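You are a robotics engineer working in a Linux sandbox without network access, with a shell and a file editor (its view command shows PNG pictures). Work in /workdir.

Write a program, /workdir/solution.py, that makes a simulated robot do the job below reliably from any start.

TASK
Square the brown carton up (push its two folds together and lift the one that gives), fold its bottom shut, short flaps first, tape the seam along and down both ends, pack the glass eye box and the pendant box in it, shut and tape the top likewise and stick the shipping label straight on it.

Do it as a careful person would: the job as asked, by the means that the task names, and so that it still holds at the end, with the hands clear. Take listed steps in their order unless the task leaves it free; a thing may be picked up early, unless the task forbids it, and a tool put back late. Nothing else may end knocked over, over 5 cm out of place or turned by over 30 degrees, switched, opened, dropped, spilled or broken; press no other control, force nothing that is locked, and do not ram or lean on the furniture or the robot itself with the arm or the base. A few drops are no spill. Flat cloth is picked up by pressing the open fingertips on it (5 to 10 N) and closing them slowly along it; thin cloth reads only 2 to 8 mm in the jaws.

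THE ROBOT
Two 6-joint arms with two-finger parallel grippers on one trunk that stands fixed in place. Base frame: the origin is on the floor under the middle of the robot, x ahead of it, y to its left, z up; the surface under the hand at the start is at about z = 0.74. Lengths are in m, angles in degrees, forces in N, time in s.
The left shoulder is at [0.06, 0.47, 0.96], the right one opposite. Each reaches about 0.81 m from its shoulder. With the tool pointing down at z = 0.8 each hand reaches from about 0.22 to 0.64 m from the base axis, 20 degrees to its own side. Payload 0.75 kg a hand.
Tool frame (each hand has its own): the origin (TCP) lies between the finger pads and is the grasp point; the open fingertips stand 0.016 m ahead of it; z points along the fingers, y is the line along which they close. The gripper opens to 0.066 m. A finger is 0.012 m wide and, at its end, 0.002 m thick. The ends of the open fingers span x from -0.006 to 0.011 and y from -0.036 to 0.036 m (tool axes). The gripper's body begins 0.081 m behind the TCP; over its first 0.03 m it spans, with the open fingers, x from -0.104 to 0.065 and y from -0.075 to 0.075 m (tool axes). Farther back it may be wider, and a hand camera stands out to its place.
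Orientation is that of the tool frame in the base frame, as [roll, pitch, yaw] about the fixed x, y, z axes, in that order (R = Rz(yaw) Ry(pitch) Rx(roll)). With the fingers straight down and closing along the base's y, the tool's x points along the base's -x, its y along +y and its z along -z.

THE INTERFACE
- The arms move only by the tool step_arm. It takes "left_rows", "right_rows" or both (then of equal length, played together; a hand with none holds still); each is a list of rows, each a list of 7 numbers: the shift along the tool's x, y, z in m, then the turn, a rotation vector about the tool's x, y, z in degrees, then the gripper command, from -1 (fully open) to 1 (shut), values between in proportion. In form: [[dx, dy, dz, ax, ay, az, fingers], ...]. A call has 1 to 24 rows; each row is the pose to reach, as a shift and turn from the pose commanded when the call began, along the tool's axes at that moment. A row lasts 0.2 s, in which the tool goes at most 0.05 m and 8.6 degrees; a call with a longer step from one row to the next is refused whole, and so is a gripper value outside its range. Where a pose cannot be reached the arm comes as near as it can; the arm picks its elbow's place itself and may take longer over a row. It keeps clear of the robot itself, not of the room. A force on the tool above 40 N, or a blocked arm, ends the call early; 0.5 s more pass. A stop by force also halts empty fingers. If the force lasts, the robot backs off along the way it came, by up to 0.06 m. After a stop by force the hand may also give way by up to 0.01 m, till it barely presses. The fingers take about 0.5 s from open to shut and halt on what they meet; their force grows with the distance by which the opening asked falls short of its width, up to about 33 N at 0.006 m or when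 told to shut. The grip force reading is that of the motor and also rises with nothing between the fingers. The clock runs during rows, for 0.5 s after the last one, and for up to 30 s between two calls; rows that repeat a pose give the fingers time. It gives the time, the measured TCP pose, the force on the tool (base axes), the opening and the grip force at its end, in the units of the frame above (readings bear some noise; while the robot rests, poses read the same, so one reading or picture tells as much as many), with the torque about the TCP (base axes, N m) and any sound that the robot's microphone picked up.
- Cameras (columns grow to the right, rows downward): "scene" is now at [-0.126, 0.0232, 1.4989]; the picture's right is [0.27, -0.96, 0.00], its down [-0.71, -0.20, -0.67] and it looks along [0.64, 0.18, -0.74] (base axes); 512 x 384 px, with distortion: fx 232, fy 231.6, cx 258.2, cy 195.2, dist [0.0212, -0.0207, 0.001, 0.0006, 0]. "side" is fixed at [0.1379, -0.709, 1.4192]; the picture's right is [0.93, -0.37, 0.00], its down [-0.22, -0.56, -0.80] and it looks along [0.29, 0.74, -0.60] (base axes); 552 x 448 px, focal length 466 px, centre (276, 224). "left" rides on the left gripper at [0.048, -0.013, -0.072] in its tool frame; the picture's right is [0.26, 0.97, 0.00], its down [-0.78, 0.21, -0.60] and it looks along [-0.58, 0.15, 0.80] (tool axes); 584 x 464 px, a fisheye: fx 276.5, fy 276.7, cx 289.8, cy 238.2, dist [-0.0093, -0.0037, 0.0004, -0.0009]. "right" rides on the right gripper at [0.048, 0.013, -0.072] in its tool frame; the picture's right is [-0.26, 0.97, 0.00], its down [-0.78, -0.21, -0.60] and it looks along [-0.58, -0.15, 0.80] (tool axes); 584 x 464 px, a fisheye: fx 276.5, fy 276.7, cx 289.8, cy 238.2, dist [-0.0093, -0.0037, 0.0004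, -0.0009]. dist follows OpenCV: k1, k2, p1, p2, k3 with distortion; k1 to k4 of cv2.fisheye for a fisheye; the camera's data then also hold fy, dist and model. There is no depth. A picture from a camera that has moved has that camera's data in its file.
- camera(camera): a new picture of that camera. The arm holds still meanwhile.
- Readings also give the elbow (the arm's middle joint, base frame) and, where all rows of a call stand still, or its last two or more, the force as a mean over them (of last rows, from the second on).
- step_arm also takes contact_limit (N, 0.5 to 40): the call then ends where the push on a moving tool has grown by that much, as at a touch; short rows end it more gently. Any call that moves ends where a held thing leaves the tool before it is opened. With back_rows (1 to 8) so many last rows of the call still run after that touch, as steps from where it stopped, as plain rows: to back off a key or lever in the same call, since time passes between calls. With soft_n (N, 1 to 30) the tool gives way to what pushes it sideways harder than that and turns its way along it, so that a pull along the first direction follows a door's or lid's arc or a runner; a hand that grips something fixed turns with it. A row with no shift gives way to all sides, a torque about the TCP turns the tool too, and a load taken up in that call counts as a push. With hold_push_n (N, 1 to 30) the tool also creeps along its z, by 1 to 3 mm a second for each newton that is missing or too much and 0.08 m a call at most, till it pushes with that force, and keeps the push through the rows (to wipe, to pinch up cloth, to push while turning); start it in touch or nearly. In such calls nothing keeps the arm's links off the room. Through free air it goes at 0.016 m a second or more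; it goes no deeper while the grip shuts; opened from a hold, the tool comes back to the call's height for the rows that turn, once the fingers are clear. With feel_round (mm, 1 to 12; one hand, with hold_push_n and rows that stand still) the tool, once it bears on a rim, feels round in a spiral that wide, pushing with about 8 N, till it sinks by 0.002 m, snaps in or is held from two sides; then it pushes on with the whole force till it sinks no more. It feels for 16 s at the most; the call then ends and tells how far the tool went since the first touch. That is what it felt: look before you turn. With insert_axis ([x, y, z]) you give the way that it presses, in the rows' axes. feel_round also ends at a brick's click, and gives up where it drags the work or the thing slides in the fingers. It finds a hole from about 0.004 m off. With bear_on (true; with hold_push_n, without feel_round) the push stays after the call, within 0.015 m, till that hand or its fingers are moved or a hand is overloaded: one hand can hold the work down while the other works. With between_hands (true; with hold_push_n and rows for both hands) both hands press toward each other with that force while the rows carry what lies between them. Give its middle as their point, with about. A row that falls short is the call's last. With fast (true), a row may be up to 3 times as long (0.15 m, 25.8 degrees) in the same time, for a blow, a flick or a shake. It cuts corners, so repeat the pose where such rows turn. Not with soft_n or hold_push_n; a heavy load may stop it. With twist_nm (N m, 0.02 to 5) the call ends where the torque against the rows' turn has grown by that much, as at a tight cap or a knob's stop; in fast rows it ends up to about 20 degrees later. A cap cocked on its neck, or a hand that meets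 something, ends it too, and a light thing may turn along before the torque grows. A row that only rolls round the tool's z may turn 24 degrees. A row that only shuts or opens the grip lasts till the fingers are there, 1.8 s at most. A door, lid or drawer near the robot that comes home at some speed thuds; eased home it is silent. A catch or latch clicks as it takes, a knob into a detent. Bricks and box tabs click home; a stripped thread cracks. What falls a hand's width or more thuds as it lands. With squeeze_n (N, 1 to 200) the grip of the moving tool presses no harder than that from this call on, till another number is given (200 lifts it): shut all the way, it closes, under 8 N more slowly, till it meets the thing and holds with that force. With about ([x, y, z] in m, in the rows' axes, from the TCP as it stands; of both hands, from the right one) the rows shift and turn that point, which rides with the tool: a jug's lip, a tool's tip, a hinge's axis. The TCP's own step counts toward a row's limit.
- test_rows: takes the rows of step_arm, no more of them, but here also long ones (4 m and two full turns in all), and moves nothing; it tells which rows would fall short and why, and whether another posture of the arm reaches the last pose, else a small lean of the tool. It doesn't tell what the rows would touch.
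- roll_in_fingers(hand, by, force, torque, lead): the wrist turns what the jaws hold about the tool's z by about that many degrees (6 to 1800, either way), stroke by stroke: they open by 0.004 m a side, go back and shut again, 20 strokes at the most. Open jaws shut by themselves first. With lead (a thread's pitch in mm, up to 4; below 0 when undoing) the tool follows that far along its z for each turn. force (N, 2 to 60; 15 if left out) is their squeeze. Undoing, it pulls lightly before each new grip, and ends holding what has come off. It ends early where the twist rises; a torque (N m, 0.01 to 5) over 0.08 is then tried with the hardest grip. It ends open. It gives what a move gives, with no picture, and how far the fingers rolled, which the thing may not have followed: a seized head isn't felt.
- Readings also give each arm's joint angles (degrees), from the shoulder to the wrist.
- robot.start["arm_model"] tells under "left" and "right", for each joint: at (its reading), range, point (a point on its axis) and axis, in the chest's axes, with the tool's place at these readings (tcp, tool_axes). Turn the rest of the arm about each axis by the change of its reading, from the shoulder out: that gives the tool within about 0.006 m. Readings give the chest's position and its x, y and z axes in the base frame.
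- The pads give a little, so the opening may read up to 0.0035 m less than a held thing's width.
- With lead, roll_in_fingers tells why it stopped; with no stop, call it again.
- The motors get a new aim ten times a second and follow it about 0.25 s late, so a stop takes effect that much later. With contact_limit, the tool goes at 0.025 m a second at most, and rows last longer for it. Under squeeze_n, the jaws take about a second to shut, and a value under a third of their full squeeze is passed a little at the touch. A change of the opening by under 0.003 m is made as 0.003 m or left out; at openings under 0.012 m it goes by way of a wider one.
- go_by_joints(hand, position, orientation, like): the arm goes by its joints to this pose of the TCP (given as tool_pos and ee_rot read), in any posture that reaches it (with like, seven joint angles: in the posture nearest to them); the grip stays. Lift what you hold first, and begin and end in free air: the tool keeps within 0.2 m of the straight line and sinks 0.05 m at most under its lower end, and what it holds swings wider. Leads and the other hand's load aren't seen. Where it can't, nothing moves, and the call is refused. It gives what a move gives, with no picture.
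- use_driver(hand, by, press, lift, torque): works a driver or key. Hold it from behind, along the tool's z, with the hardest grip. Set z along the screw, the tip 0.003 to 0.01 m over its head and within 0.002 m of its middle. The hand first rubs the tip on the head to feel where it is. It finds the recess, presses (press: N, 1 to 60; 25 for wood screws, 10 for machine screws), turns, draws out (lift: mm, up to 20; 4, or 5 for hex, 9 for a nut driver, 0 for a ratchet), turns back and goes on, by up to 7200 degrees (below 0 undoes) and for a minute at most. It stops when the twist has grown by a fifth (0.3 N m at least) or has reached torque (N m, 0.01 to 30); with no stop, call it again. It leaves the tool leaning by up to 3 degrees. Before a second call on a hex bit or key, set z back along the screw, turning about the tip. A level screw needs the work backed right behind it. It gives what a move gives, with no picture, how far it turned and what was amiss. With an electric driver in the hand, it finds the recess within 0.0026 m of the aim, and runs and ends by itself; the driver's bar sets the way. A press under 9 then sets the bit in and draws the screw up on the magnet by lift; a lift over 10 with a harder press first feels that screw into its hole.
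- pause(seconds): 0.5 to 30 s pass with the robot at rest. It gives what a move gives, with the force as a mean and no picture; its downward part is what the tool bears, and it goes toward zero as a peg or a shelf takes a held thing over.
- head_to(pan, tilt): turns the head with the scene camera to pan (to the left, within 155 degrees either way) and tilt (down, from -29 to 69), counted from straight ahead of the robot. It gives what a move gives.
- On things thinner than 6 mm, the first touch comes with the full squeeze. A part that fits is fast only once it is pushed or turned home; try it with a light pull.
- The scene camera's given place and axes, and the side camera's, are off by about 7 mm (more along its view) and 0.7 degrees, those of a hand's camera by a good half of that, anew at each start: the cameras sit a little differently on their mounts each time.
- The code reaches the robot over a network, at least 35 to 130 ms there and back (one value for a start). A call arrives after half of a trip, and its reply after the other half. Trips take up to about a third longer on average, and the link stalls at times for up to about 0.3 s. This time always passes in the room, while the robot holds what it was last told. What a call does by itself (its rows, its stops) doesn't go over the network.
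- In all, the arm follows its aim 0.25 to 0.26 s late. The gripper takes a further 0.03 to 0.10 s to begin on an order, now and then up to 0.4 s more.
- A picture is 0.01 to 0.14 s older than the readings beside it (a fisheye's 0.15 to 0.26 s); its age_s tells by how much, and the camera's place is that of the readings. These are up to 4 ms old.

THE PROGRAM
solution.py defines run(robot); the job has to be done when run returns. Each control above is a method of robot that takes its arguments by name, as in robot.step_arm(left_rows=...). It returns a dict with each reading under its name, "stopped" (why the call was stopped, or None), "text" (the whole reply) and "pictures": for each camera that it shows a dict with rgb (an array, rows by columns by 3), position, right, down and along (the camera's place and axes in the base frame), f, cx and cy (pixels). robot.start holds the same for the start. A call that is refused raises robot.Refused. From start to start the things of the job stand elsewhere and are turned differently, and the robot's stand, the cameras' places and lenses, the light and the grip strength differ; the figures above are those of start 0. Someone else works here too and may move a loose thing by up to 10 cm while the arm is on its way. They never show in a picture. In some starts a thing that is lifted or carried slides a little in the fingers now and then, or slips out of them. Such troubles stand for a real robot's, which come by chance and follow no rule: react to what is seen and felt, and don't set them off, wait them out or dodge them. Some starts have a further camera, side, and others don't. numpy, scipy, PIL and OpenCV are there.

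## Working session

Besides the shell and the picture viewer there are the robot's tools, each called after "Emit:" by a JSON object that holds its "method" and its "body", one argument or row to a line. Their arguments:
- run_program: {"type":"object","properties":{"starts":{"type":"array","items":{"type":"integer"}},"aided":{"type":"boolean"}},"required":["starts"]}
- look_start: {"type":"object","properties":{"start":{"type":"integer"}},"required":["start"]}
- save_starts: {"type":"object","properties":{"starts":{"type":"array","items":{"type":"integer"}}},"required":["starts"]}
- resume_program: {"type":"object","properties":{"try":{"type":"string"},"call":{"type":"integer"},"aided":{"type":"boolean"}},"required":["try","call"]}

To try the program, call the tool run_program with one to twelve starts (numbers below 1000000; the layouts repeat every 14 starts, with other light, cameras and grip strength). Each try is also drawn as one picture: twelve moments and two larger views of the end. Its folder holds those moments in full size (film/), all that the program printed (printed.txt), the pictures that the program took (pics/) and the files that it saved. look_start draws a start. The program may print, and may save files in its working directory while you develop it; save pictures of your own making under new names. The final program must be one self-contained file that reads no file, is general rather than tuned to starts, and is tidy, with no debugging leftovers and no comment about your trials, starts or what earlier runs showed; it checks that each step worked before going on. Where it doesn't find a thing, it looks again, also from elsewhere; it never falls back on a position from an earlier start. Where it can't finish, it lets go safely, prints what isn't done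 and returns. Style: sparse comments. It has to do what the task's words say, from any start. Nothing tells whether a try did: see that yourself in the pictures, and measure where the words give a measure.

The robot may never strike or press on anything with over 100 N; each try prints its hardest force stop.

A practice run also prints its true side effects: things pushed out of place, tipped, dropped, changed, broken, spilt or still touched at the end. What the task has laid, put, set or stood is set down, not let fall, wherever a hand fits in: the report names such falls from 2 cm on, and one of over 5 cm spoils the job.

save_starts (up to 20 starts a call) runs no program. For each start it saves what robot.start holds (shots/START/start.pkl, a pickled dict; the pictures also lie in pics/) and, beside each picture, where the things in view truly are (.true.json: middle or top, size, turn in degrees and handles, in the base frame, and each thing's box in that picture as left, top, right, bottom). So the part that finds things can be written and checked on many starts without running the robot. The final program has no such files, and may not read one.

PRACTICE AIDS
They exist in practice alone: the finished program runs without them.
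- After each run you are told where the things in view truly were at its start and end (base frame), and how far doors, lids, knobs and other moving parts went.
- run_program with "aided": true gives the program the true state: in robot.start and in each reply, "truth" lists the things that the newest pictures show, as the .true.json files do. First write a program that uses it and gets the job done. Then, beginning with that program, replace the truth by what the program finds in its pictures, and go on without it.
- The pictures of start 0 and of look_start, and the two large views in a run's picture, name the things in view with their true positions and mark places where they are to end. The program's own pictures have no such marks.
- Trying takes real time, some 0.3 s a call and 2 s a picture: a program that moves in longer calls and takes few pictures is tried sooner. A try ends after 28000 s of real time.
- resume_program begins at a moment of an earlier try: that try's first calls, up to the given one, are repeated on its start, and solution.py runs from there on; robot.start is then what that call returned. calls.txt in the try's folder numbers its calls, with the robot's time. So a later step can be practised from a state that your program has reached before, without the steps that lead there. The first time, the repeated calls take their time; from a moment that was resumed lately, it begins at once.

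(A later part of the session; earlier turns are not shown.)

```bash
cd /workdir; sed -n 330,640p src/e_job.py
```

```text
    def seat(self):
        rig = self.rig
        rig.move('left', (rig.left.true_pose()[0] + 0.018 * Z,))
        self.look()
        rig.move('left', self.holder(0.018))
        rig.press('left', self.holder(-0.004), 0.011)

    def drag(self, spot, az, force):
        """Takes the carton along between both hands."""
        rig, carton = self.rig, self.carton
        goal = carton.placed(spot, az)
        count = 1 + int(max(abs(az - carton.az) / 3.5, np.linalg.norm(goal.centre - carton.centre) / 0.008))
        way = []
        for t in [*np.arange(1, count + 1) / count, 1, 1]:
            Q, poses = rot(Z, t * (az - carton.az)), {}
            for hand, arm in rig.arms.items():
                offset = Q @ (arm.p - carton.centre)
                p = mix(carton.centre, goal.centre, t) + offset
                motion = goal.centre - carton.centre + np.radians(az - carton.az) * np.cross(Z, offset)
                poses[hand] = p + arm.give(p, min(1, t * count / 3) * force * unit(motion)), Q @ arm.R
            way.append(poses)
        rig.play(both(way))
        self.carton = goal
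        return self.look()

    def to_tape_spot(self):
        rig = self.rig
        rig.shift('right', self.carton.R @ [0.02, 0, 0.05])
        rig.travel(right=self.carton.on_wall(90, -0.06, 0.025, 0.07))
        rig.move('right', self.carton.on_wall(90, -0.06, 0.02))
        rig.move('right', self.carton.on_wall(90, -0.06, 0), step=0.01)
        for _ in range(3):
            if self.drag(TAPE_SPOT, TAPE_AZ, 4).az > TAPE_AZ - 3:
                break
            rig.line(left=(rig.left.true_pose()[0] - 0.011 * Z,), right=self.carton.on_wall(90, -0.06, 0))
        rig.line(left=(rig.left.true_pose()[0] - 0.011 * Z,), right=self.carton.on_wall(90, -0.06, 0.02))
        rig.shift('right', 0.07 * Z)
        self.look()

    def slide_to(self, spot, az):
        """Turns the taped carton in strokes, its corners between the open hands."""
        rig = self.rig

        def hands(carton, toward, gap, lift=0.0, squeeze=0.0):
            poses = {}
            for hand, side in (('left', toward), ('right', toward + 180)):
                p, R, grip = carton.on_corner(side, gap, lift)
                poses[hand] = p + rig.arms[hand].give(p, squeeze * carton.R @ rot(Z, side) @ X), R, grip
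            return poses

        for _ in range(6):
            carton = self.carton
            todo = az - carton.az
            if abs(todo) < 3 and np.linalg.norm(carton.centre[:2] - spot) < 0.012:
                break
            facing = wrap(carton.az + 45, 90, -79 - 4 * np.sign(todo))
            toward, stroke = facing - carton.az, np.clip(facing + todo, -128, -30) - facing
            rig.travel(**hands(replace(carton, az=-135), 45, 0.04, 0.07))
            rig.travel(**hands(carton, toward, 0.025, 0.06))
            rig.line(**hands(carton, toward, 0.02))
            rig.line(step=0.008, **hands(carton, toward, 0, squeeze=5))
            count = 2 + int(max(abs(stroke) / 3.5, np.linalg.norm(carton.centre[:2] - spot) / 0.008))
            way = [carton.placed(mix(carton.centre[:2], spot, t), carton.az + t * stroke) for t in np.linspace(0, 1, count)]
            rig.play(both([hands(now, toward, 0, squeeze=5) for now in way + way[-1:]]))
            rig.line(step=0.012, **hands(way[-1], toward, 0.02))
            rig.line(**hands(way[-1], toward, 0.025, 0.06))
            self.carton = way[-1]
            self.look()
        self.carton.az = wrap(self.carton.az, 180, -70)

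    def half_turn(self):
        self.slide_to(TAPE_SPOT, TAPE_AZ - 180)
        self.rise('right')
        self.park('right')
        self.rig.travel(left=self.holder(0.03))
        self.seat()

    # ------------------------------------------------------------ taping

    def gun_grasp(self, gun, lift=0.0, grip=None):
        p = gun.at(*GUN_GRIP)
        tilts = [t for t in range(26, -1, -2) if all(
            (q := self.rig.right.joints(p + z * Z, tool(gun.yaw, t))) is not None and q[4] > 12 for z in (0, 0.1))]
        if not tilts:
            raise Trouble('the tape gun is out of reach')
        return p + lift * Z, tool(gun.yaw, tilts[0]), grip

    def take_gun(self):
        rig, gun = self.rig, self.things['gun']
        self.rise('right')
        rig.travel(right=self.gun_grasp(gun, 0.14, AJAR))
        gun = self.look_for('gun', 'right')
        rig.settle('right', self.gun_grasp(gun, 0.04))
        rig.settle('right', self.gun_grasp(gun), step=0.01)
        rig.grip(hold=4, right=SHUT)
        rig.shift('right', 0.04 * Z, step=0.008)
        rig.shift('right', [-0.03, 0, 0.24], step=0.025)
        self.check_gun()

    def check_gun(self):
        if self.rig.right.width < 0.012:
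            raise Trouble('the tape gun slipped out of the hand')

    def put_gun_back(self):
        rig, gun = self.rig, self.things['gun']
        rig.travel(pace=0.5, right=self.gun_grasp(gun, 0.28))
        rig.move('right', self.gun_grasp(gun, 0.07))
        rig.settle('right', self.gun_grasp(gun), step=0.01)
        rig.grip(hold=2, right=AJAR)
        rig.shift('right', 0.14 * Z)

    def roller(self, u, w, dip):
        """The right hand's pose with the roller's axle at (u, w) over the seam and the gun dipping by `dip`."""
        R = self.carton.R @ rot(Y, 180 - dip) @ rot(X, 90) @ GUN_IN_HAND.T
        sag = mix(self.sag[WALL_DIP], self.sag[TOP_DIP], (dip - WALL_DIP) / (TOP_DIP - WALL_DIP))
        return self.carton.at(u, 0, w) - R @ self.nose - sag, R, SHUT

    def roll(self, *corners, step=0.008):
        way = []
        for a, b in zip((self.corner, *corners), corners):
            count = 1 + int(max(np.hypot(a[0] - b[0], a[1] - b[1]) / step, abs(a[2] - b[2]) / 2.5))
            way += [self.roller(*mix(a, b, i / count)) for i in range(1, count + 1)]
        self.corner = corners[-1]
        self.rig.play({'right': way})
        self.check_gun()

    def weigh_gun(self):
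        """Notes how far the roller hangs off its aim."""
        arm = self.rig.right
        p, R = arm.true_pose()
        self.sag[self.corner[2]] = p - arm.p + (R - arm.R) @ self.nose
        self.roll(self.corner)

    def bring_gun(self):
        rig = self.rig
        self.nose, self.sag = ROLLER_IN_HAND, dict.fromkeys((WALL_DIP, TOP_DIP), -0.012 * Z)
        self.corner = (0.12, 0.08, TOP_DIP)
        rig.travel(pace=0.5, right=self.roller(*self.corner))
        self.roll((0.09, 0.05, TOP_DIP))
        self.look()
        p, R = rig.right.true_pose()
        gun = self.eyes.held_gun(Gun(p + R @ (self.nose - GUN_IN_HAND @ GUN_ROLLER), R @ GUN_IN_HAND))
        self.nose = R.T @ (gun.at(*GUN_ROLLER) - p)
        self.weigh_gun()
        self.roll((ON_WALL + 0.035, 0.04, 50), (ON_WALL + 0.025, -0.03, WALL_DIP), step=0.014)

    def lay_tape(self, start=-0.030):
        """Rolls a strip up the right end wall and along the seam to past its middle."""
        rig, pressed = self.rig, ON_WALL - 0.026
        for w in np.arange(start, start + 0.014, 0.004):
            self.roll((ON_WALL + 0.012, w - 0.008, WALL_DIP), (ON_WALL + 0.005, w, WALL_DIP), step=0.012)
            self.weigh_gun()
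            self.roll((pressed, w, WALL_DIP), step=0.012)
            self.peek('press')
            if 'rip' in rig.heard:
                break
        else:
            raise Trouble('the tape did not take on the end wall')
        self.roll((pressed, 0.004, WALL_DIP), (pressed, ON_TOP + 0.008, 45), step=0.005)
        self.peek('hop')
        self.roll((pressed, ON_TOP - 0.011, 55), step=0.005)
        self.peek('down')
        self.roll((pressed - 0.015, ON_TOP - 0.013, TOP_DIP), (0.025, ON_TOP - 0.013, TOP_DIP))
        self.peek('top')
        rig.shift('left', self.carton.R @ [-0.01, 0, 0.03])
        rig.shift('left', self.carton.R @ [-0.12, 0, 0.06])
        self.roll((-0.03, ON_TOP - 0.013, TOP_DIP))
        self.peek('end')
        self.roll((-0.03, 0.05, TOP_DIP), (0.10, 0.06, TOP_DIP), step=0.012)
        if 'snap' not in rig.heard:
            raise Trouble('the tape did not tear off')
        self.roll((0.16, 0.11, 60), step=0.014)

    # ------------------------------------------------------------ packing

    def pick_box(self, name):
        """Takes a box across its width, leaning the hand away from whatever stands close by."""
        rig, box = self.rig, self.things[name]

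        def grasp(way, lift=0.0):
            flip, lean, tilt, along = way
            Q = rot(Z, box.yaw + flip) @ rot(X, lean)
            p = box.at(0, 0, box.size[2] - BOX_BITE) + along * Q[:, 0] + 0.004 * sin(lean) * Q[:, 1]
            return p + lift * Z + min(lift, 0.03) * (Q[:, 2] - Z), Q @ tool(0, tilt), OPEN

        def merit(way):
            room = self.room('left', [grasp(way, z) for z in (0, 0.02, 0.04, 0.07, 0.11, 0.16, 0.22)], name)
            return min(room, 0.014) - 0.0003 * abs(way[1]) - 0.0003 * abs(way[2] - PACK_TILT) - 0.1 * abs(way[3] - 0.008)

        way = max(product((0, 180), (-14, -7, 0, 7, 14), (18, PACK_TILT, 34), (-0.008, 0.008)), key=merit)
        self.note(way, merit(way))
        rig.travel(left=grasp(way, 0.22))
        rig.move('left', grasp(way, 0.07))
        box = self.look_for(name, 'left')
        rig.settle('left', grasp(way, 0.035))
        rig.settle('left', grasp(way), step=0.008)
        rig.move('left', (None, None, SHUT), hold=7, squeeze_n=BOX_SQUEEZE)
        rig.shift('left', 0.03 * Z, step=0.008)
        rig.shift('left', 0.19 * Z, step=0.025)
        return way[3]

    def pack(self, name, slot, lean):
        rig, height = self.rig, self.things[name].size[2] - BOX_BITE
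        along = self.pick_box(name)
        carton, ahead = self.look(), min(0.015, along + 0.017)

        def inside(lift, ahead):
            R = carton.R @ rot(Y, -lean) @ tool(90, PACK_TILT)
            return carton.at(slot, ahead, height + lift - WALL + 0.027 * sin(lean)), R

        rig.travel(left=(carton.at(-0.04, along, 0.17), carton.R @ tool(90, PACK_TILT)))
        rig.settle('left', inside(0.2, along))
        rig.move('left', inside(0.15, along), step=0.012)
        rig.move('left', inside(0.13, ahead), step=0.012)
        self.look()
        rig.move('left', inside(0.02, ahead), step=0.012)
        rig.move('left', inside(0.002, ahead), step=0.005)
        self.look()
        rig.grip(left=OPEN)
        self.look()
        rig.move('left', inside(0.14, ahead), step=0.015)
        rig.move('left', (carton.at(-0.06, 0, 0.16), carton.R @ tool(90, PACK_TILT)), squeeze_n=200)
        del self.things[name]
        self.look()

    def clear_of_flaps(self):
        self.rig.line(**{h: (arm.p - 0.06 * arm.R[:, 2] - 0.02 * X + 0.01 * SIDE[h] * Y,) for h, arm in self.rig.arms.items()})
        self.park(*SIDE)
        self.look()

    # ------------------------------------------------------------ labelling

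    def take_label(self):
        """Pinches the end of the label that sticks out of the feeder and peels it off."""
        rig, feeder = self.rig, self.things['feeder']

        def pinch(back, lift, grip=jaws(0.022)):
            return feeder.at(-LABEL[0] / 2 - back, 0, LABEL[2] + lift), tool(feeder.yaw, 73, -90), grip

        self.rise('right')
        self.park(*SIDE)
        feeder = self.look_for('feeder')
        rig.bend_wrist('left', up=True)
        rig.travel(left=pinch(0.04, 0.12))
        rig.settle('left', pinch(0.035, 0.007))
        rig.settle('left', pinch(0.001, 0.004), step=0.006)
        rig.grip(hold=4, left=SHUT)
        rig.move('left', pinch(0.006, 0.02, SHUT), step=0.005)
        rig.move('left', pinch(0.04, 0.05, SHUT), step=0.008)
        rig.move('left', pinch(0.07, 0.15, SHUT), step=0.012)

    def stick_label(self):
        """Lays the label along the far flap, free end first, and presses it down all over."""
        rig, carton, length = self.rig, self.look(), LABEL[0]

        def holding(height, grip=SHUT, back=0.0):
            u = length / 2 - np.sqrt(length ** 2 - min(height, 0.06) ** 2) - back
            tilt = 62 if grip != SHUT else np.interp(height, (0.008, 0.04), (62, 73))
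            return carton.at(u, LABEL_ASIDE, height + 0.002), carton.R @ tool(0, tilt, -90), grip

        def pressing(u, height, aside=0.0):
            return by_tip(carton.at(u, LABEL_ASIDE + aside, height), carton.R @ tool(90, 10), jaws(0.022))

        rig.travel(left=holding(0.13))
        rig.settle('left', holding(0.07))
        rig.play({'left': [holding(height) for height in np.linspace(0.07, 0.01, 15)]})
        rig.travel(right=pressing(0.032, 0.06))
        rig.move('right', pressing(0.032, 0.015))
        rig.press('right', pressing(0.032, -0.003), 0.007)
        ajar = jaws(0.014)
        rig.grip(left=ajar)
        rig.move('left', holding(0.014, ajar, 0.02), step=0.004)
        rig.move('left', holding(0.03, ajar, 0.05), step=0.008)
        rig.move('left', holding(0.16, ajar, 0.07))
        self.park('left')
        depth = (rig.right.p - pressing(0, 0)[0])[2]
        spots = [(0.034 * u, 0.028 * v) for u, v in ((1, 0), (0, 0), (-1, 0), (-1, 1), (0, 1), (1, 1), (1, 0), (1, -1), (0, -1), (-1, -1))]
        rig.play({'right': [pressing(u, height, aside) for u, aside in spots
                            for height in (0.012, 0.012, 0.002, depth, depth, depth, 0.002, 0.012)]})
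        self.rise('right')
        self.park('right')
        self.look()

    def steps(self):
        def shut_and_tape(end):
            piece = [self.take_gun, self.bring_gun, self.lay_tape, self.put_gun_back]
            return [(f'folding the {end} shut', step) for step in (self.fold_short_flaps, self.fold_long_flaps)] + [
                (f'taping the {end}', step) for step in (self.to_tape_spot, *piece, self.half_turn, *piece)]

        return [('squaring the carton up', self.survey),
                ('squaring the carton up', self.square_up),
                ('squaring the carton up', self.set_creases),
                ('folding the bottom shut', lambda: self.stand_up(FOLD_SPOT, FOLD_AZ)),
                *shut_and_tape('bottom'),
                ('packing the boxes', lambda: (self.slide_to(TAPE_SPOT, -90), self.park(*SIDE))),
                ('packing the boxes', self.flip),
                ('packing the boxes', lambda: (self.take_near_flaps(*SIDE), self.stand_up(PACK_SPOT, -90), self.clear_of_flaps())),
                ('packing the boxes', lambda: self.pack('glass eye box', 0.04, 16)),
                ('packing the boxes', lambda: self.pack('pendant box', -0.03, 0)),
                *shut_and_tape('top'),
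                ('sticking the label on', self.take_label),
                ('sticking the label on', self.stick_label)]
```

```bash
cd /workdir; cat src/z_dev.py; cat src/dry.py; cat tmp/v.py; cat src/sub.py; cat dev/mont.py
```

```text
# ================= dev harness
import pickle, traceback, os
np.set_printoptions(precision=3, suppress=True, linewidth=170)
LOG = open('log.txt', 'w')
def log(*a): print(*a, file=LOG, flush=True)
class Proxy:
    def __init__(s, robot, n=0, T=None):
        s.r = robot; s.n = n; s.T = dict(T or {}); s.start = s.o = robot.start; s.Refused = robot.Refused; s.upd(s.o); s.dry = type(robot).__name__ == 'Fake'
    def upd(s, o):
        s.o = o
        for t in o.get('truth', []) if o.get('pictures') else []: s.T[t['name']] = dict(t, n=s.n)
    def __getattr__(s, k):
        f = getattr(s.r, k)
        def g(**kw):
            s.n += 1; o = f(**kw); s.upd(o); return o
        return g
_play = Rig.play
def play(s, paths, **kw):
    try: return _play(s, paths, **kw)
    finally:
      if s.robot.n>=CFG.get('quiet',0):
        line = f"{s.robot.n} {s.robot.o.get('clock',0):.0f}s"
        for h in paths:
            a = s.arms[h]; p, R = a.true_pose(); i = lambda v: ','.join(str(int(round(x))) for x in v)
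            line += f" {h[0]}({i(a.p*1000)}) e{i((p-a.p)*1000)} r{np.linalg.norm(rotvec(R@a.R.T)):.0f} F{i(a.force)} w{a.width*1000:.1f}"
        why = s.robot.o.get('stopped')
        log(line, s.heard.replace('heard:', '#')[:60], why[:110] if why else '')
Rig.play = play
def true_carton(T, guess):
    g = lambda n: T.get('brown carton ' + n, {'now': np.nan})
    t = T['brown carton']; az = wrap(t['yaw'], 180, guess.az); swapped = abs(wrap(az - t['yaw'])) > 90
    walls = sorted((g(n + ' wall') for n in ('left', 'right', 'back')), key=lambda w: -w.get('n', -1))
    shear = walls[0]['now'] if 'back' not in walls[0].get('name', '') else 180 - walls[0]['now']
    options = [replace(guess, az=az, shear=sh, centre=np.array(t['centre']) + k * replace(guess, az=az).R @ (0.092 * np.array([cos(sh), sin(sh), 0]) + Y * CARD / 2))
               for k in (1, -1) for sh in [shear if guess.pitch or (k == 1) != swapped else 180 - shear]]
    c = min(options, key=lambda c: np.linalg.norm(c.centre - guess.centre))
    end = 'top' if guess.far_end_shut else 'bottom'; front_near = c is options[0]
    names = dict(L='right' if swapped else 'left', R='left' if swapped else 'right', F='front' if front_near else 'back', K='back' if front_near else 'front')
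    c.flaps = {k: f['now'] if f.get('n', 0) >= t.get('n', 0) else np.nan for k, v in names.items() for f in [g(f'{v} {end} flap')]}
    c.fresh = t.get('n', 0) >= max(x.get('n', 0) for x in T.values())
    return c
def true_block(T, n):
    if n == 'label feeder':
        t = T['shipping label']; return Feeder(np.array(t['centre'][:2]), t['yaw'] + 90, LABEL)
    if 'gun' in n: return Gun(np.array(T[n]['centre']), rot(Z, T[n]['yaw']))
    return Block(np.array(T[n]['centre'][:2]), T[n]['yaw'], *BOXES[n])
def show(c): return f"({c.centre[0]*1000:.0f},{c.centre[1]*1000:.0f},{c.centre[2]*1000:.0f}) az{c.az:.1f} sh{c.shear:.1f} " + ' '.join(f'{k}{v:.0f}' for k, v in c.flaps.items())
RealEyes = Eyes
TRUE_NAME = {'purple': 'pendant box', 'teal': 'glass eye box'}
def true_like(T, thing):
    if isinstance(thing, Carton): return true_carton(T, thing)
    n = 'red tape gun' if isinstance(thing, Gun) else 'label feeder' if isinstance(thing, Feeder) else TRUE_NAME[thing.colour]
    b = true_block(T, n)
    if n in BOXES: b.yaw = wrap(b.yaw, 180, thing.yaw)
    return b
I = lambda v: ','.join(str(int(round(x))) for x in v)
class Eyes(RealEyes):
    def view(s, camera='scene'):
        r = s.rig.robot
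        if r.dry: r.camera(camera=camera); return None
        v = RealEyes.view(s, camera)
        pickle.dump((r.o['pictures'][camera], dict(r.T), s.head, {h: (a.q, a.cal, a.reading, a.width) for h, a in s.rig.arms.items()}), open(f'see{r.n:03d}.pkl', 'wb'))
        return v
    def thing(s, guess, camera='scene', **k):
        r = s.rig.robot
        if not r.dry: return RealEyes.thing(s, guess, camera, **k)
        if 'view' not in k: s.view(camera)
        if isinstance(guess, Carton): c = r.T['brown carton']; return Carton(np.array([*c['centre'][:2], TABLE + CARD / 2 + HALF_WIDE]), c['yaw'], 90, 90).with_shear(2)
        return true_like(r.T, guess)
    def carton(s, guess):
        if s.rig.robot.dry: s.view(); return guess
        pickle.dump(vars(guess), open(f'guess{s.rig.robot.n + 1:03d}.pkl', 'wb'))
        return RealEyes.carton(s, guess)
    def held_gun(s, guess):
        if s.rig.robot.dry: s.view(); return guess
        s.prior = guess; return RealEyes.held_gun(s, guess)
    def accept(s, thing, view, score, outlines):
        ok = RealEyes.accept(s, thing, view, score, outlines); r = s.rig.robot; T = r.T
        line = f"  SEE {r.n} {'' if ok else 'REJECTED '}{view.name[0]} q{score:.2f}/{sum(len(o.box) for o in outlines) / max(1, sum(o.expected for o in outlines)):.2f} "
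        line += show(thing) if isinstance(thing, Carton) else f"{getattr(thing, 'colour', None) or type(thing).__name__} ({I(1000 * thing.at(0, 0, 0))}) y{thing.yaw:.0f}"
        try:
            t = true_like(T, thing)
            if isinstance(thing, Carton):
                line += f" |{' ' if t.fresh else ' STALE '}e{I(1000 * (thing.centre - t.centre))} a{thing.az - t.az:.1f} TRUE sh{t.shear:.0f} " + ' '.join(f'{k}{v:.0f}' for k, v in t.flaps.items()) + f" t{T['brown carton']['tilt']}"
                if thing.far_end_shut and thing.pitch == 0 and 'box' in str(getattr(r, 'step', '')):
                    line += ''.join(f" {n[0]}({I(t.R.T @ (T[n]['centre'] - t.at(0, 0, -WALL)) * 1000)})y{wrap(T[n]['yaw'] - t.az, 180):.0f}t{T[n]['tilt']}" for n in BOXES)
            elif score == 1:
                c = true_carton(T, r.job.carton); true = true_roller(T, c)[0]; loc = lambda x: c.R.T @ (x - c.at(0, 0, 0)) * 1000; g = s.prior
                line += f" | true {I(true)} e{I(loc(thing.at(*GUN_ROLLER)) - true)} vs prior {I(1000 * g.R.T @ (thing.at(*GUN_ROLLER) - g.at(*GUN_ROLLER)))} rot {I(rotvec(g.R.T @ thing.R))}"
            else: line += f" | e{I(1000 * (thing.at(0, 0, 0) - t.at(0, 0, 0))[:2])} a{thing.yaw - t.yaw:.1f}"
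        except KeyError: pass
        log(line); return ok
_calibrate = calibrate
def calibrate(views, carton):
    if views[0] is None: return dict(left=np.zeros(15), right=np.zeros(15), scene=np.zeros(6)), carton
    cals, c = _calibrate(views, carton)
    for k, v in cals.items(): log('  CAL', k, np.round(v, 1))
    return cals, c
def _snap(job):
    r = job.rig.robot
    if not r.T or r.dry or not CFG.get('peek', 1): return
    h = job.rig.heard; job.eyes.view(); t = r.T; job.rig.heard = h
    log('  PEEK', r.n, t['brown carton']['centre'], t['brown carton']['yaw'], t['brown carton']['tilt'], 'sh', t['brown carton left wall']['now'])
Job.snap = _snap; Job.note = lambda job, *a: log('  NOTE', *a)
_touch = Rig.touch_down
def touch(s, hand, **k):
    if not s.robot.dry: return _touch(s, hand, **k)
    s.shift(hand, -0.008 * Z); return s.arms[hand].p[2]
Rig.touch_down = touch
def state(job):
    plain = lambda x: x and (type(x).__name__, vars(x))
    return dict(n=job.rig.robot.n, T=job.rig.robot.T, arms={h: vars(a) for h, a in job.rig.arms.items()}, carton=plain(job.carton), things={k: plain(v) for k, v in job.things.items()},
                more={k: v for k, v in vars(job).items() if k not in ('rig', 'eyes', 'carton', 'things')}, eyes={k: v for k, v in vars(job.eyes).items() if k == 'head'})
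def run(robot):
    st = pickle.load(open('/workdir/runs/' + CFG['state'], 'rb')) if CFG.get('state') else None
    r = Proxy(robot, *((st['n'], st['T']) if st else ())); job = Job(r); first = CFG.get('first', 0)
    if st:
        mk = lambda x: x and globals()[x[0]](**x[1])
        for h, a in job.rig.arms.items(): vars(a).update(st['arms'][h])
        job.carton = mk(st['carton']); job.things = {k: mk(v) for k, v in st['things'].items()}; vars(job).update(st['more']); vars(job.eyes).update(st['eyes']); first = CFG.get('first', st['step'])
    r.job = job
    if r.dry: robot.job = job
    try:
        steps = job.steps()
        for i in range(first, min(len(steps), CFG.get('last', 99) + 1)):
            log('STEP', i, steps[i][1].__name__)
            r.step = steps[i][0]
            if r.dry: robot.step = f'{i}:{steps[i][1].__name__}'
            steps[i][1]()
            pickle.dump(dict(state(job), step=i + 1), open(f'after{i}.pkl', 'wb')); log('SAVED', f'after{i}', 'call', r.n)
        if 'extra' in globals(): extra(job)
    except Exception as e:
        where = [f'{f.name}:{f.lineno}' for f in traceback.extract_tb(e.__traceback__)][1:]
        log('ERROR', repr(e)[:200], *where)
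        if r.dry: print('ERROR', robot.step, repr(e)[:200], *where)
def true_roller(T, c):
    g = T['red tape gun']; loc = lambda x: c.R.T @ (np.array(x) - c.at(0, 0, 0)) * 1000
    C, H = loc(g['centre']), loc(g['handles'][0]); d = H - C
    dip = np.degrees(np.arctan2(d[2], d[0])) - 10.3
    x, y = np.array([-cos(dip), 0, -sin(dip)]), np.array([sin(dip), 0, -cos(dip)])
    true = C + 142.5 * x - 51.5 * y; true[1] = C[1] - d[1] * 1.5
    return true, dip
def _peek(job, tag=''):
    h = job.rig.heard; gun_log(job, tag); job.rig.heard = h
Job.peek = _peek
def gun_log(job, tag='', cam='scene'):
    r = job.rig.robot
    if r.dry or not r.T or not CFG.get('peek', 1): return
    job.eyes.view(cam)
    c = true_carton(r.T, job.carton); g = r.T['red tape gun']; a = job.rig.right; p, R = a.true_pose()
    loc = lambda x: c.R.T @ (np.array(x) - c.at(0, 0, 0)) * 1000
    true, dip = true_roller(r.T, c)
    G = c.R.T @ R @ GUN_IN_HAND; nose = getattr(job, 'nose', ROLLER_IN_HAND); model = loc(p + R @ nose); cmd = loc(a.p + a.R @ nose)
    i = lambda v: ','.join(str(int(round(t))) for t in v)
    log(f"  GUN {r.n} {tag} true {i(true)} dip{dip:.0f} | model {i(model)} | cmd {i(cmd)} | j1 {(a.q - a.joints(a.p, a.R))[0]:.1f} F{i(c.R.T@a.force)} w{a.width*1000:.1f} c{i(c.centre[:2]*1000)} az{c.az:.0f} F{c.flaps['F']:.0f} K{c.flaps['K']:.0f}", job.rig.heard[7:30])
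    return true / 1000
#!/usr/bin/env python3
import sys,os,pickle,json,glob,numpy as np
os.makedirs('/workdir/tmp/dry',exist_ok=True); os.chdir('/workdir/tmp/dry')
G={'__name__':'__main__'}; exec(compile(open(sys.argv[2]).read(),'solution.py','exec'),G); globals().update({k:v for k,v in G.items() if not k.startswith('__')})
start=int(sys.argv[1])
GUNS={0:(0.474,-0.426,10),1:(0.58,-0.384,-1),3:(0.574,-0.44,9)}
if os.path.exists('/workdir/src/guns.json'): GUNS.update({int(k):v for k,v in json.load(open('/workdir/src/guns.json')).items()})
GP=np.vstack([box_points(np.array([-153,-25,-15]),np.array([-31,-3,15]),20),[(34+54*cos(a),8+54*sin(a),z) for a in range(0,360,20) for z in (-29,29)],[(142.5+11*cos(a),-51.5+11*sin(a),z) for a in range(0,360,45) for z in (-27,27)]])/1000-[0.1425,-0.0515,0.002]
class Fake:
    class Refused(Exception): pass
    def __init__(s):
        s.o=pickle.load(open(f'/workdir/shots/{start}/start.pkl','rb')); s.T={}; s.worst={}; s.step=''
        for f in glob.glob(f'/workdir/shots/{start}/pics/*.true.json'):
            for t in json.load(open(f))['things']: s.T[t['name']]=t
        if 'red tape gun' not in s.T:
            g=GUNS.get(start,GUNS[0]); s.T['red tape gun']={'name':'red tape gun','centre':[g[0],g[1],0.769],'size':[0.307,0.125,0.058],'yaw':g[2]}
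        s.raw={h:(np.array(s.o[h+'_tool_pos']),Rotation.from_euler('xyz',s.o[h+'_ee_rot'],degrees=True).as_matrix()) for h in SIDE}; s.g={h:-1 for h in SIDE}; s.n=0
        if CFG.get('state'):
            st=pickle.load(open('/workdir/runs/'+CFG['state'],'rb')); s.raw={h:a['sent'] for h,a in st['arms'].items()}; s.g={h:a['grip'] for h,a in st['arms'].items()}; s.T.update({k:v for k,v in st['T'].items() if 'gun' not in k}); s.n=st['n']
        s.up={h:bool(CFG.get('state')) and st['arms'][h]['wrist_up'] for h in SIDE}; s.q={h:inverse(h,*s.raw[h],s.up[h]) for h in SIDE}; s.rows=0; s.start=s.read(); s.n-=1
    def read(s,why=None):
        s.n+=1; o=dict(s.o); o.update(stopped=why,text='heard: rip snap',truth=list(s.T.values()),clock=s.rows*0.2+s.n*0.6)
        for h,(p,R) in s.raw.items():
            q=s.q[h]+(s.sag(h) if hasattr(s,'job') else 0); p,R=forward(h,q)[:2]
            o[h+'_tool_pos']=p; o[h+'_ee_rot']=Rotation.from_matrix(R).as_euler('xyz',degrees=True); o[h+'_joint angles']=np.insert(q,2,0); o[h+'_width']=max(0.033*(1-s.g[h]),0.022)
        o['pictures']={c:None for c in('left','right','scene','side')}
        return o
    def sag(s,h):
        tcp,_,e,w=forward(h,s.q[h]); load=sum(k*np.hypot(*(a-shoulder(h))[:2]) for k,a in((8.8,e),(8.8,w),(4.9,tcp))); return np.array([0,0.15+0.1*load,0.5,0,0,0])
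    def note(s,k,v,lim):
        if v<lim and v<s.worst.get((s.step,k),(99,))[0]: s.worst[s.step,k]=(v,s.n+1)
    def step_arm(s,**kw):
        P={}; n=len(kw.get('left_rows') or kw.get('right_rows')); base=dict(s.raw); job=s.job; s.rows+=n
        for i in range(n):
            for h in SIDE:
                if h+'_rows' in kw:
                    r=kw[h+'_rows'][i]; p0,R0=base[h]; p=p0+R0@r[:3]; R=R0@turn(r[3:6]); w=rotvec(s.raw[h][1].T@R)
                    if np.linalg.norm(p-s.raw[h][0])>0.05 or np.linalg.norm(w)>8.6: s.note(h+' ROWLONG',-1,0)
                    s.raw[h]=(p,R); s.g[h]=r[6]; q=inverse(h,p,R,s.up[h])
                    s.note(h+' jump',-np.abs(q-s.q[h]).max(),-22); s.q[h]=q
                    s.note(h+' j6',abs(q[4]),8); s.note(h+' j4',q[2],24); s.note(h+' j5',175-abs(q[3]),6); s.note(h+' j7',175-abs(q[5]),6)
                a=job.rig.arms[h]; p,R=a.pose(s.q[h]+s.sag(h)); P[h]=hand_points(p,R,s.g[h]); w=forward(h,s.q[h])[3]
                held=h=='right' and s.g[h]==1 and any(k in s.step for k in('gun','tape')) and p[2]>0.83 and 'spot' not in s.step
                if held: P[h]=np.vstack([P[h],p+R@ROLLER_IN_HAND+GP@(R@GUN_IN_HAND).T])
                if h+'_rows' not in kw: continue
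                s.note(h+' table',(P[h][:,2].min()-0.74)*1000,6); s.note(h+' platform',1000*box_distance(np.vstack([P[h],w-[0,0,0.03]]),[-0.11,0,0.733],np.eye(3),[0.6,1.4,0.2]).min(),10)
                for k,t in job.things.items():
                    if not(h=='right' and k=='gun' and any(z in s.step for z in('gun','lay'))): s.note(h+' '+k,1000*min(box_distance(P[h],*b).min() for b in t.panels()),8)
                if 'leaflet' in s.T: t=s.T['leaflet']; s.note(h+' leaflet',1000*box_distance(P[h],t['centre'],rot(Z,t['yaw']),t['size']).min(),8)
                if job.carton and CFG.get('cc'): s.note(h+' body-carton',1000*min(box_distance(P[h][:len(HAND_BODY)],*b).min() for b in job.carton.panels()),5)
            if np.linalg.norm(s.raw['left'][0]-s.raw['right'][0])<0.45: s.note('hands',1000*np.linalg.norm(P['left'][:,None]-P['right'],axis=-1).min(),18)
            if 'contact_limit' in kw and i==n*45//100: return s.read(f"stopped in row {i+1} (x): row's line")
        return s.read()
    def go_by_joints(s,hand,position,orientation,like):
        s.up[hand]=like[5]<0; s.raw[hand]=np.array(position),Rotation.from_euler('xyz',orientation,degrees=True).as_matrix(); s.q[hand]=inverse(hand,*s.raw[hand],s.up[hand]); return s.read()
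    def camera(s,camera): return s.read()
    def pause(s,seconds): return s.read()
    def head_to(s,**k): return s.read()
f=Fake(); G['run'](f); out={}
for (st,k),(v,n) in f.worst.items(): out.setdefault(st,[]).append(f'{k.replace("left","L").replace("right","R")}={v:.0f}@{n}')
print(f'[{start}] calls {f.n} t {f.rows*0.2+f.n*0.6:.0f}',*[f"\n  {st}: "+', '.join(v) for st,v in out.items()])
exec(open('/workdir/tmp/h.py').read())
import pickle,json,time
from PIL import Image
exec(open('/workdir/tmp/lay.py').read())
def overlay(view,parts,outs=(),box=None,k=3,bal=True):
    im=np.uint8(np.clip(view.rgb*200,0,255)); 
    allP=np.vstack([c+CORNERS*s@np.array(a).T for ps in parts.values() for c,a,s in ps]); uv=view.pixels(allP); uv=uv[uv[:,0]>-50]
    if box is None: box=[int(max(0,uv[:,0].min()-15)),int(max(0,uv[:,1].min()-15)),int(uv[:,0].max()+15),int(uv[:,1].max()+15)]
    im=im[box[1]:box[3],box[0]:box[2]]; k=min(k,k*160/max(im.shape[:2])); im=cv2.resize(im,None,fx=k,fy=k,interpolation=cv2.INTER_CUBIC)
    to=lambda p:tuple(np.int32((p-box[:2]+0.5)*k))
    for o in outs:
        C,A,S=(c[o.box] for c in stack(parts[o.colour])); P=C+np.einsum('nij,nj->ni',A,o.point*S)
        if len(P):
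          for p,q in zip(view.pixels(P),view.pixels(view.place+o.sight@view.axes.T)): cv2.circle(im,to(q),1,(0,255,0),-1); cv2.circle(im,to(p),0,(255,0,255),-1)
    return im
def sheet(ims,cols,out='/workdir/tmp/m.png'):
    w=max(i.shape[1] for i in ims); h=max(i.shape[0] for i in ims); o=Image.new('RGB',(w*cols,h*((len(ims)+cols-1)//cols)))
    for i,m in enumerate(ims): o.paste(Image.fromarray(m),(w*(i%cols),h*(i//cols)))
    o.save(out)
class FakeRig:
    def __init__(s,p): s.arms={}; s.robot=s; s.p=p
    def camera(s,camera): return {'pictures':{camera:s.p}}
def replay(run,n):
    p,T,head,arms=pickle.load(open(f'/workdir/runs/{run}/see{n:03d}.pkl','rb')); rig=FakeRig(p); e=Eyes(rig); e.head=head
    for h,(q,cal,reading,w) in arms.items(): a=rig.arms[h]=Arm(h); a.q,a.cal,a.reading,a.width=q,cal,reading,w
    acc=e.accept
    def accept(thing,view,score,outs): e.last=(thing,view,score,outs); return acc(thing,view,score,outs)
    e.accept=accept
    f=f'/workdir/runs/{run}/guess{n:03d}.pkl'
    return e,T,(Carton(**pickle.load(open(f,'rb'))) if glob.glob(f) else None)
_s=open('/workdir/src/z_dev.py').read(); exec(_s[_s.index('def true_carton'):_s.index('RealEyes')]); exec(_s[_s.index('def true_roller'):_s.index('def _peek')])
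def wire(im,view,thing,box,k,col=(255,255,0)):
    for c,a,s in thing.panels():
        uv=(view.pixels(c+CORNERS*s@np.array(a).T)-box[:2]+0.5)*k
        cv2.polylines(im,[cv2.convexHull(np.int32(uv))],True,col,1)
    return im
def sub(f,a,b,n=1):
    f='/workdir/src/'+f; s=open(f).read(); assert s.count(a)>=1,(f,a); open(f,'w').write(s.replace(a,b) if n==0 else s.replace(a,b,n))
def between(f,a,b,new):
    f='/workdir/src/'+f; s=open(f).read(); i=s.index(a); j=s.index(b,i); open(f,'w').write(s[:i]+new+s[j:])
#!/usr/bin/env python3
import sys,glob,os
from PIL import Image, ImageDraw
# usage: mont.py out cols scale files...
out,cols,scale=sys.argv[1],int(sys.argv[2]),float(sys.argv[3])
fs=sys.argv[4:]
ims=[]
for f in fs:
    crop=None
    if '@' in f: f,c=f.split('@'); crop=tuple(map(int,c.split(',')))
    im=Image.open(f).convert('RGB')
    if crop: im=im.crop(crop)
    im=im.resize((int(im.width*scale),int(im.height*scale)),Image.LANCZOS)
    ImageDraw.Draw(im).text((4,4),os.path.basename(f),fill=(255,0,0))
    ims.append(im)
w=max(i.width for i in ims);h=max(i.height for i in ims)
W=Image.new('RGB',(w*min(cols,len(ims)),h*((len(ims)+cols-1)//cols)))
for i,im in enumerate(ims): W.paste(im,((i%cols)*w,(i//cols)*h))
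W.save(out)
```

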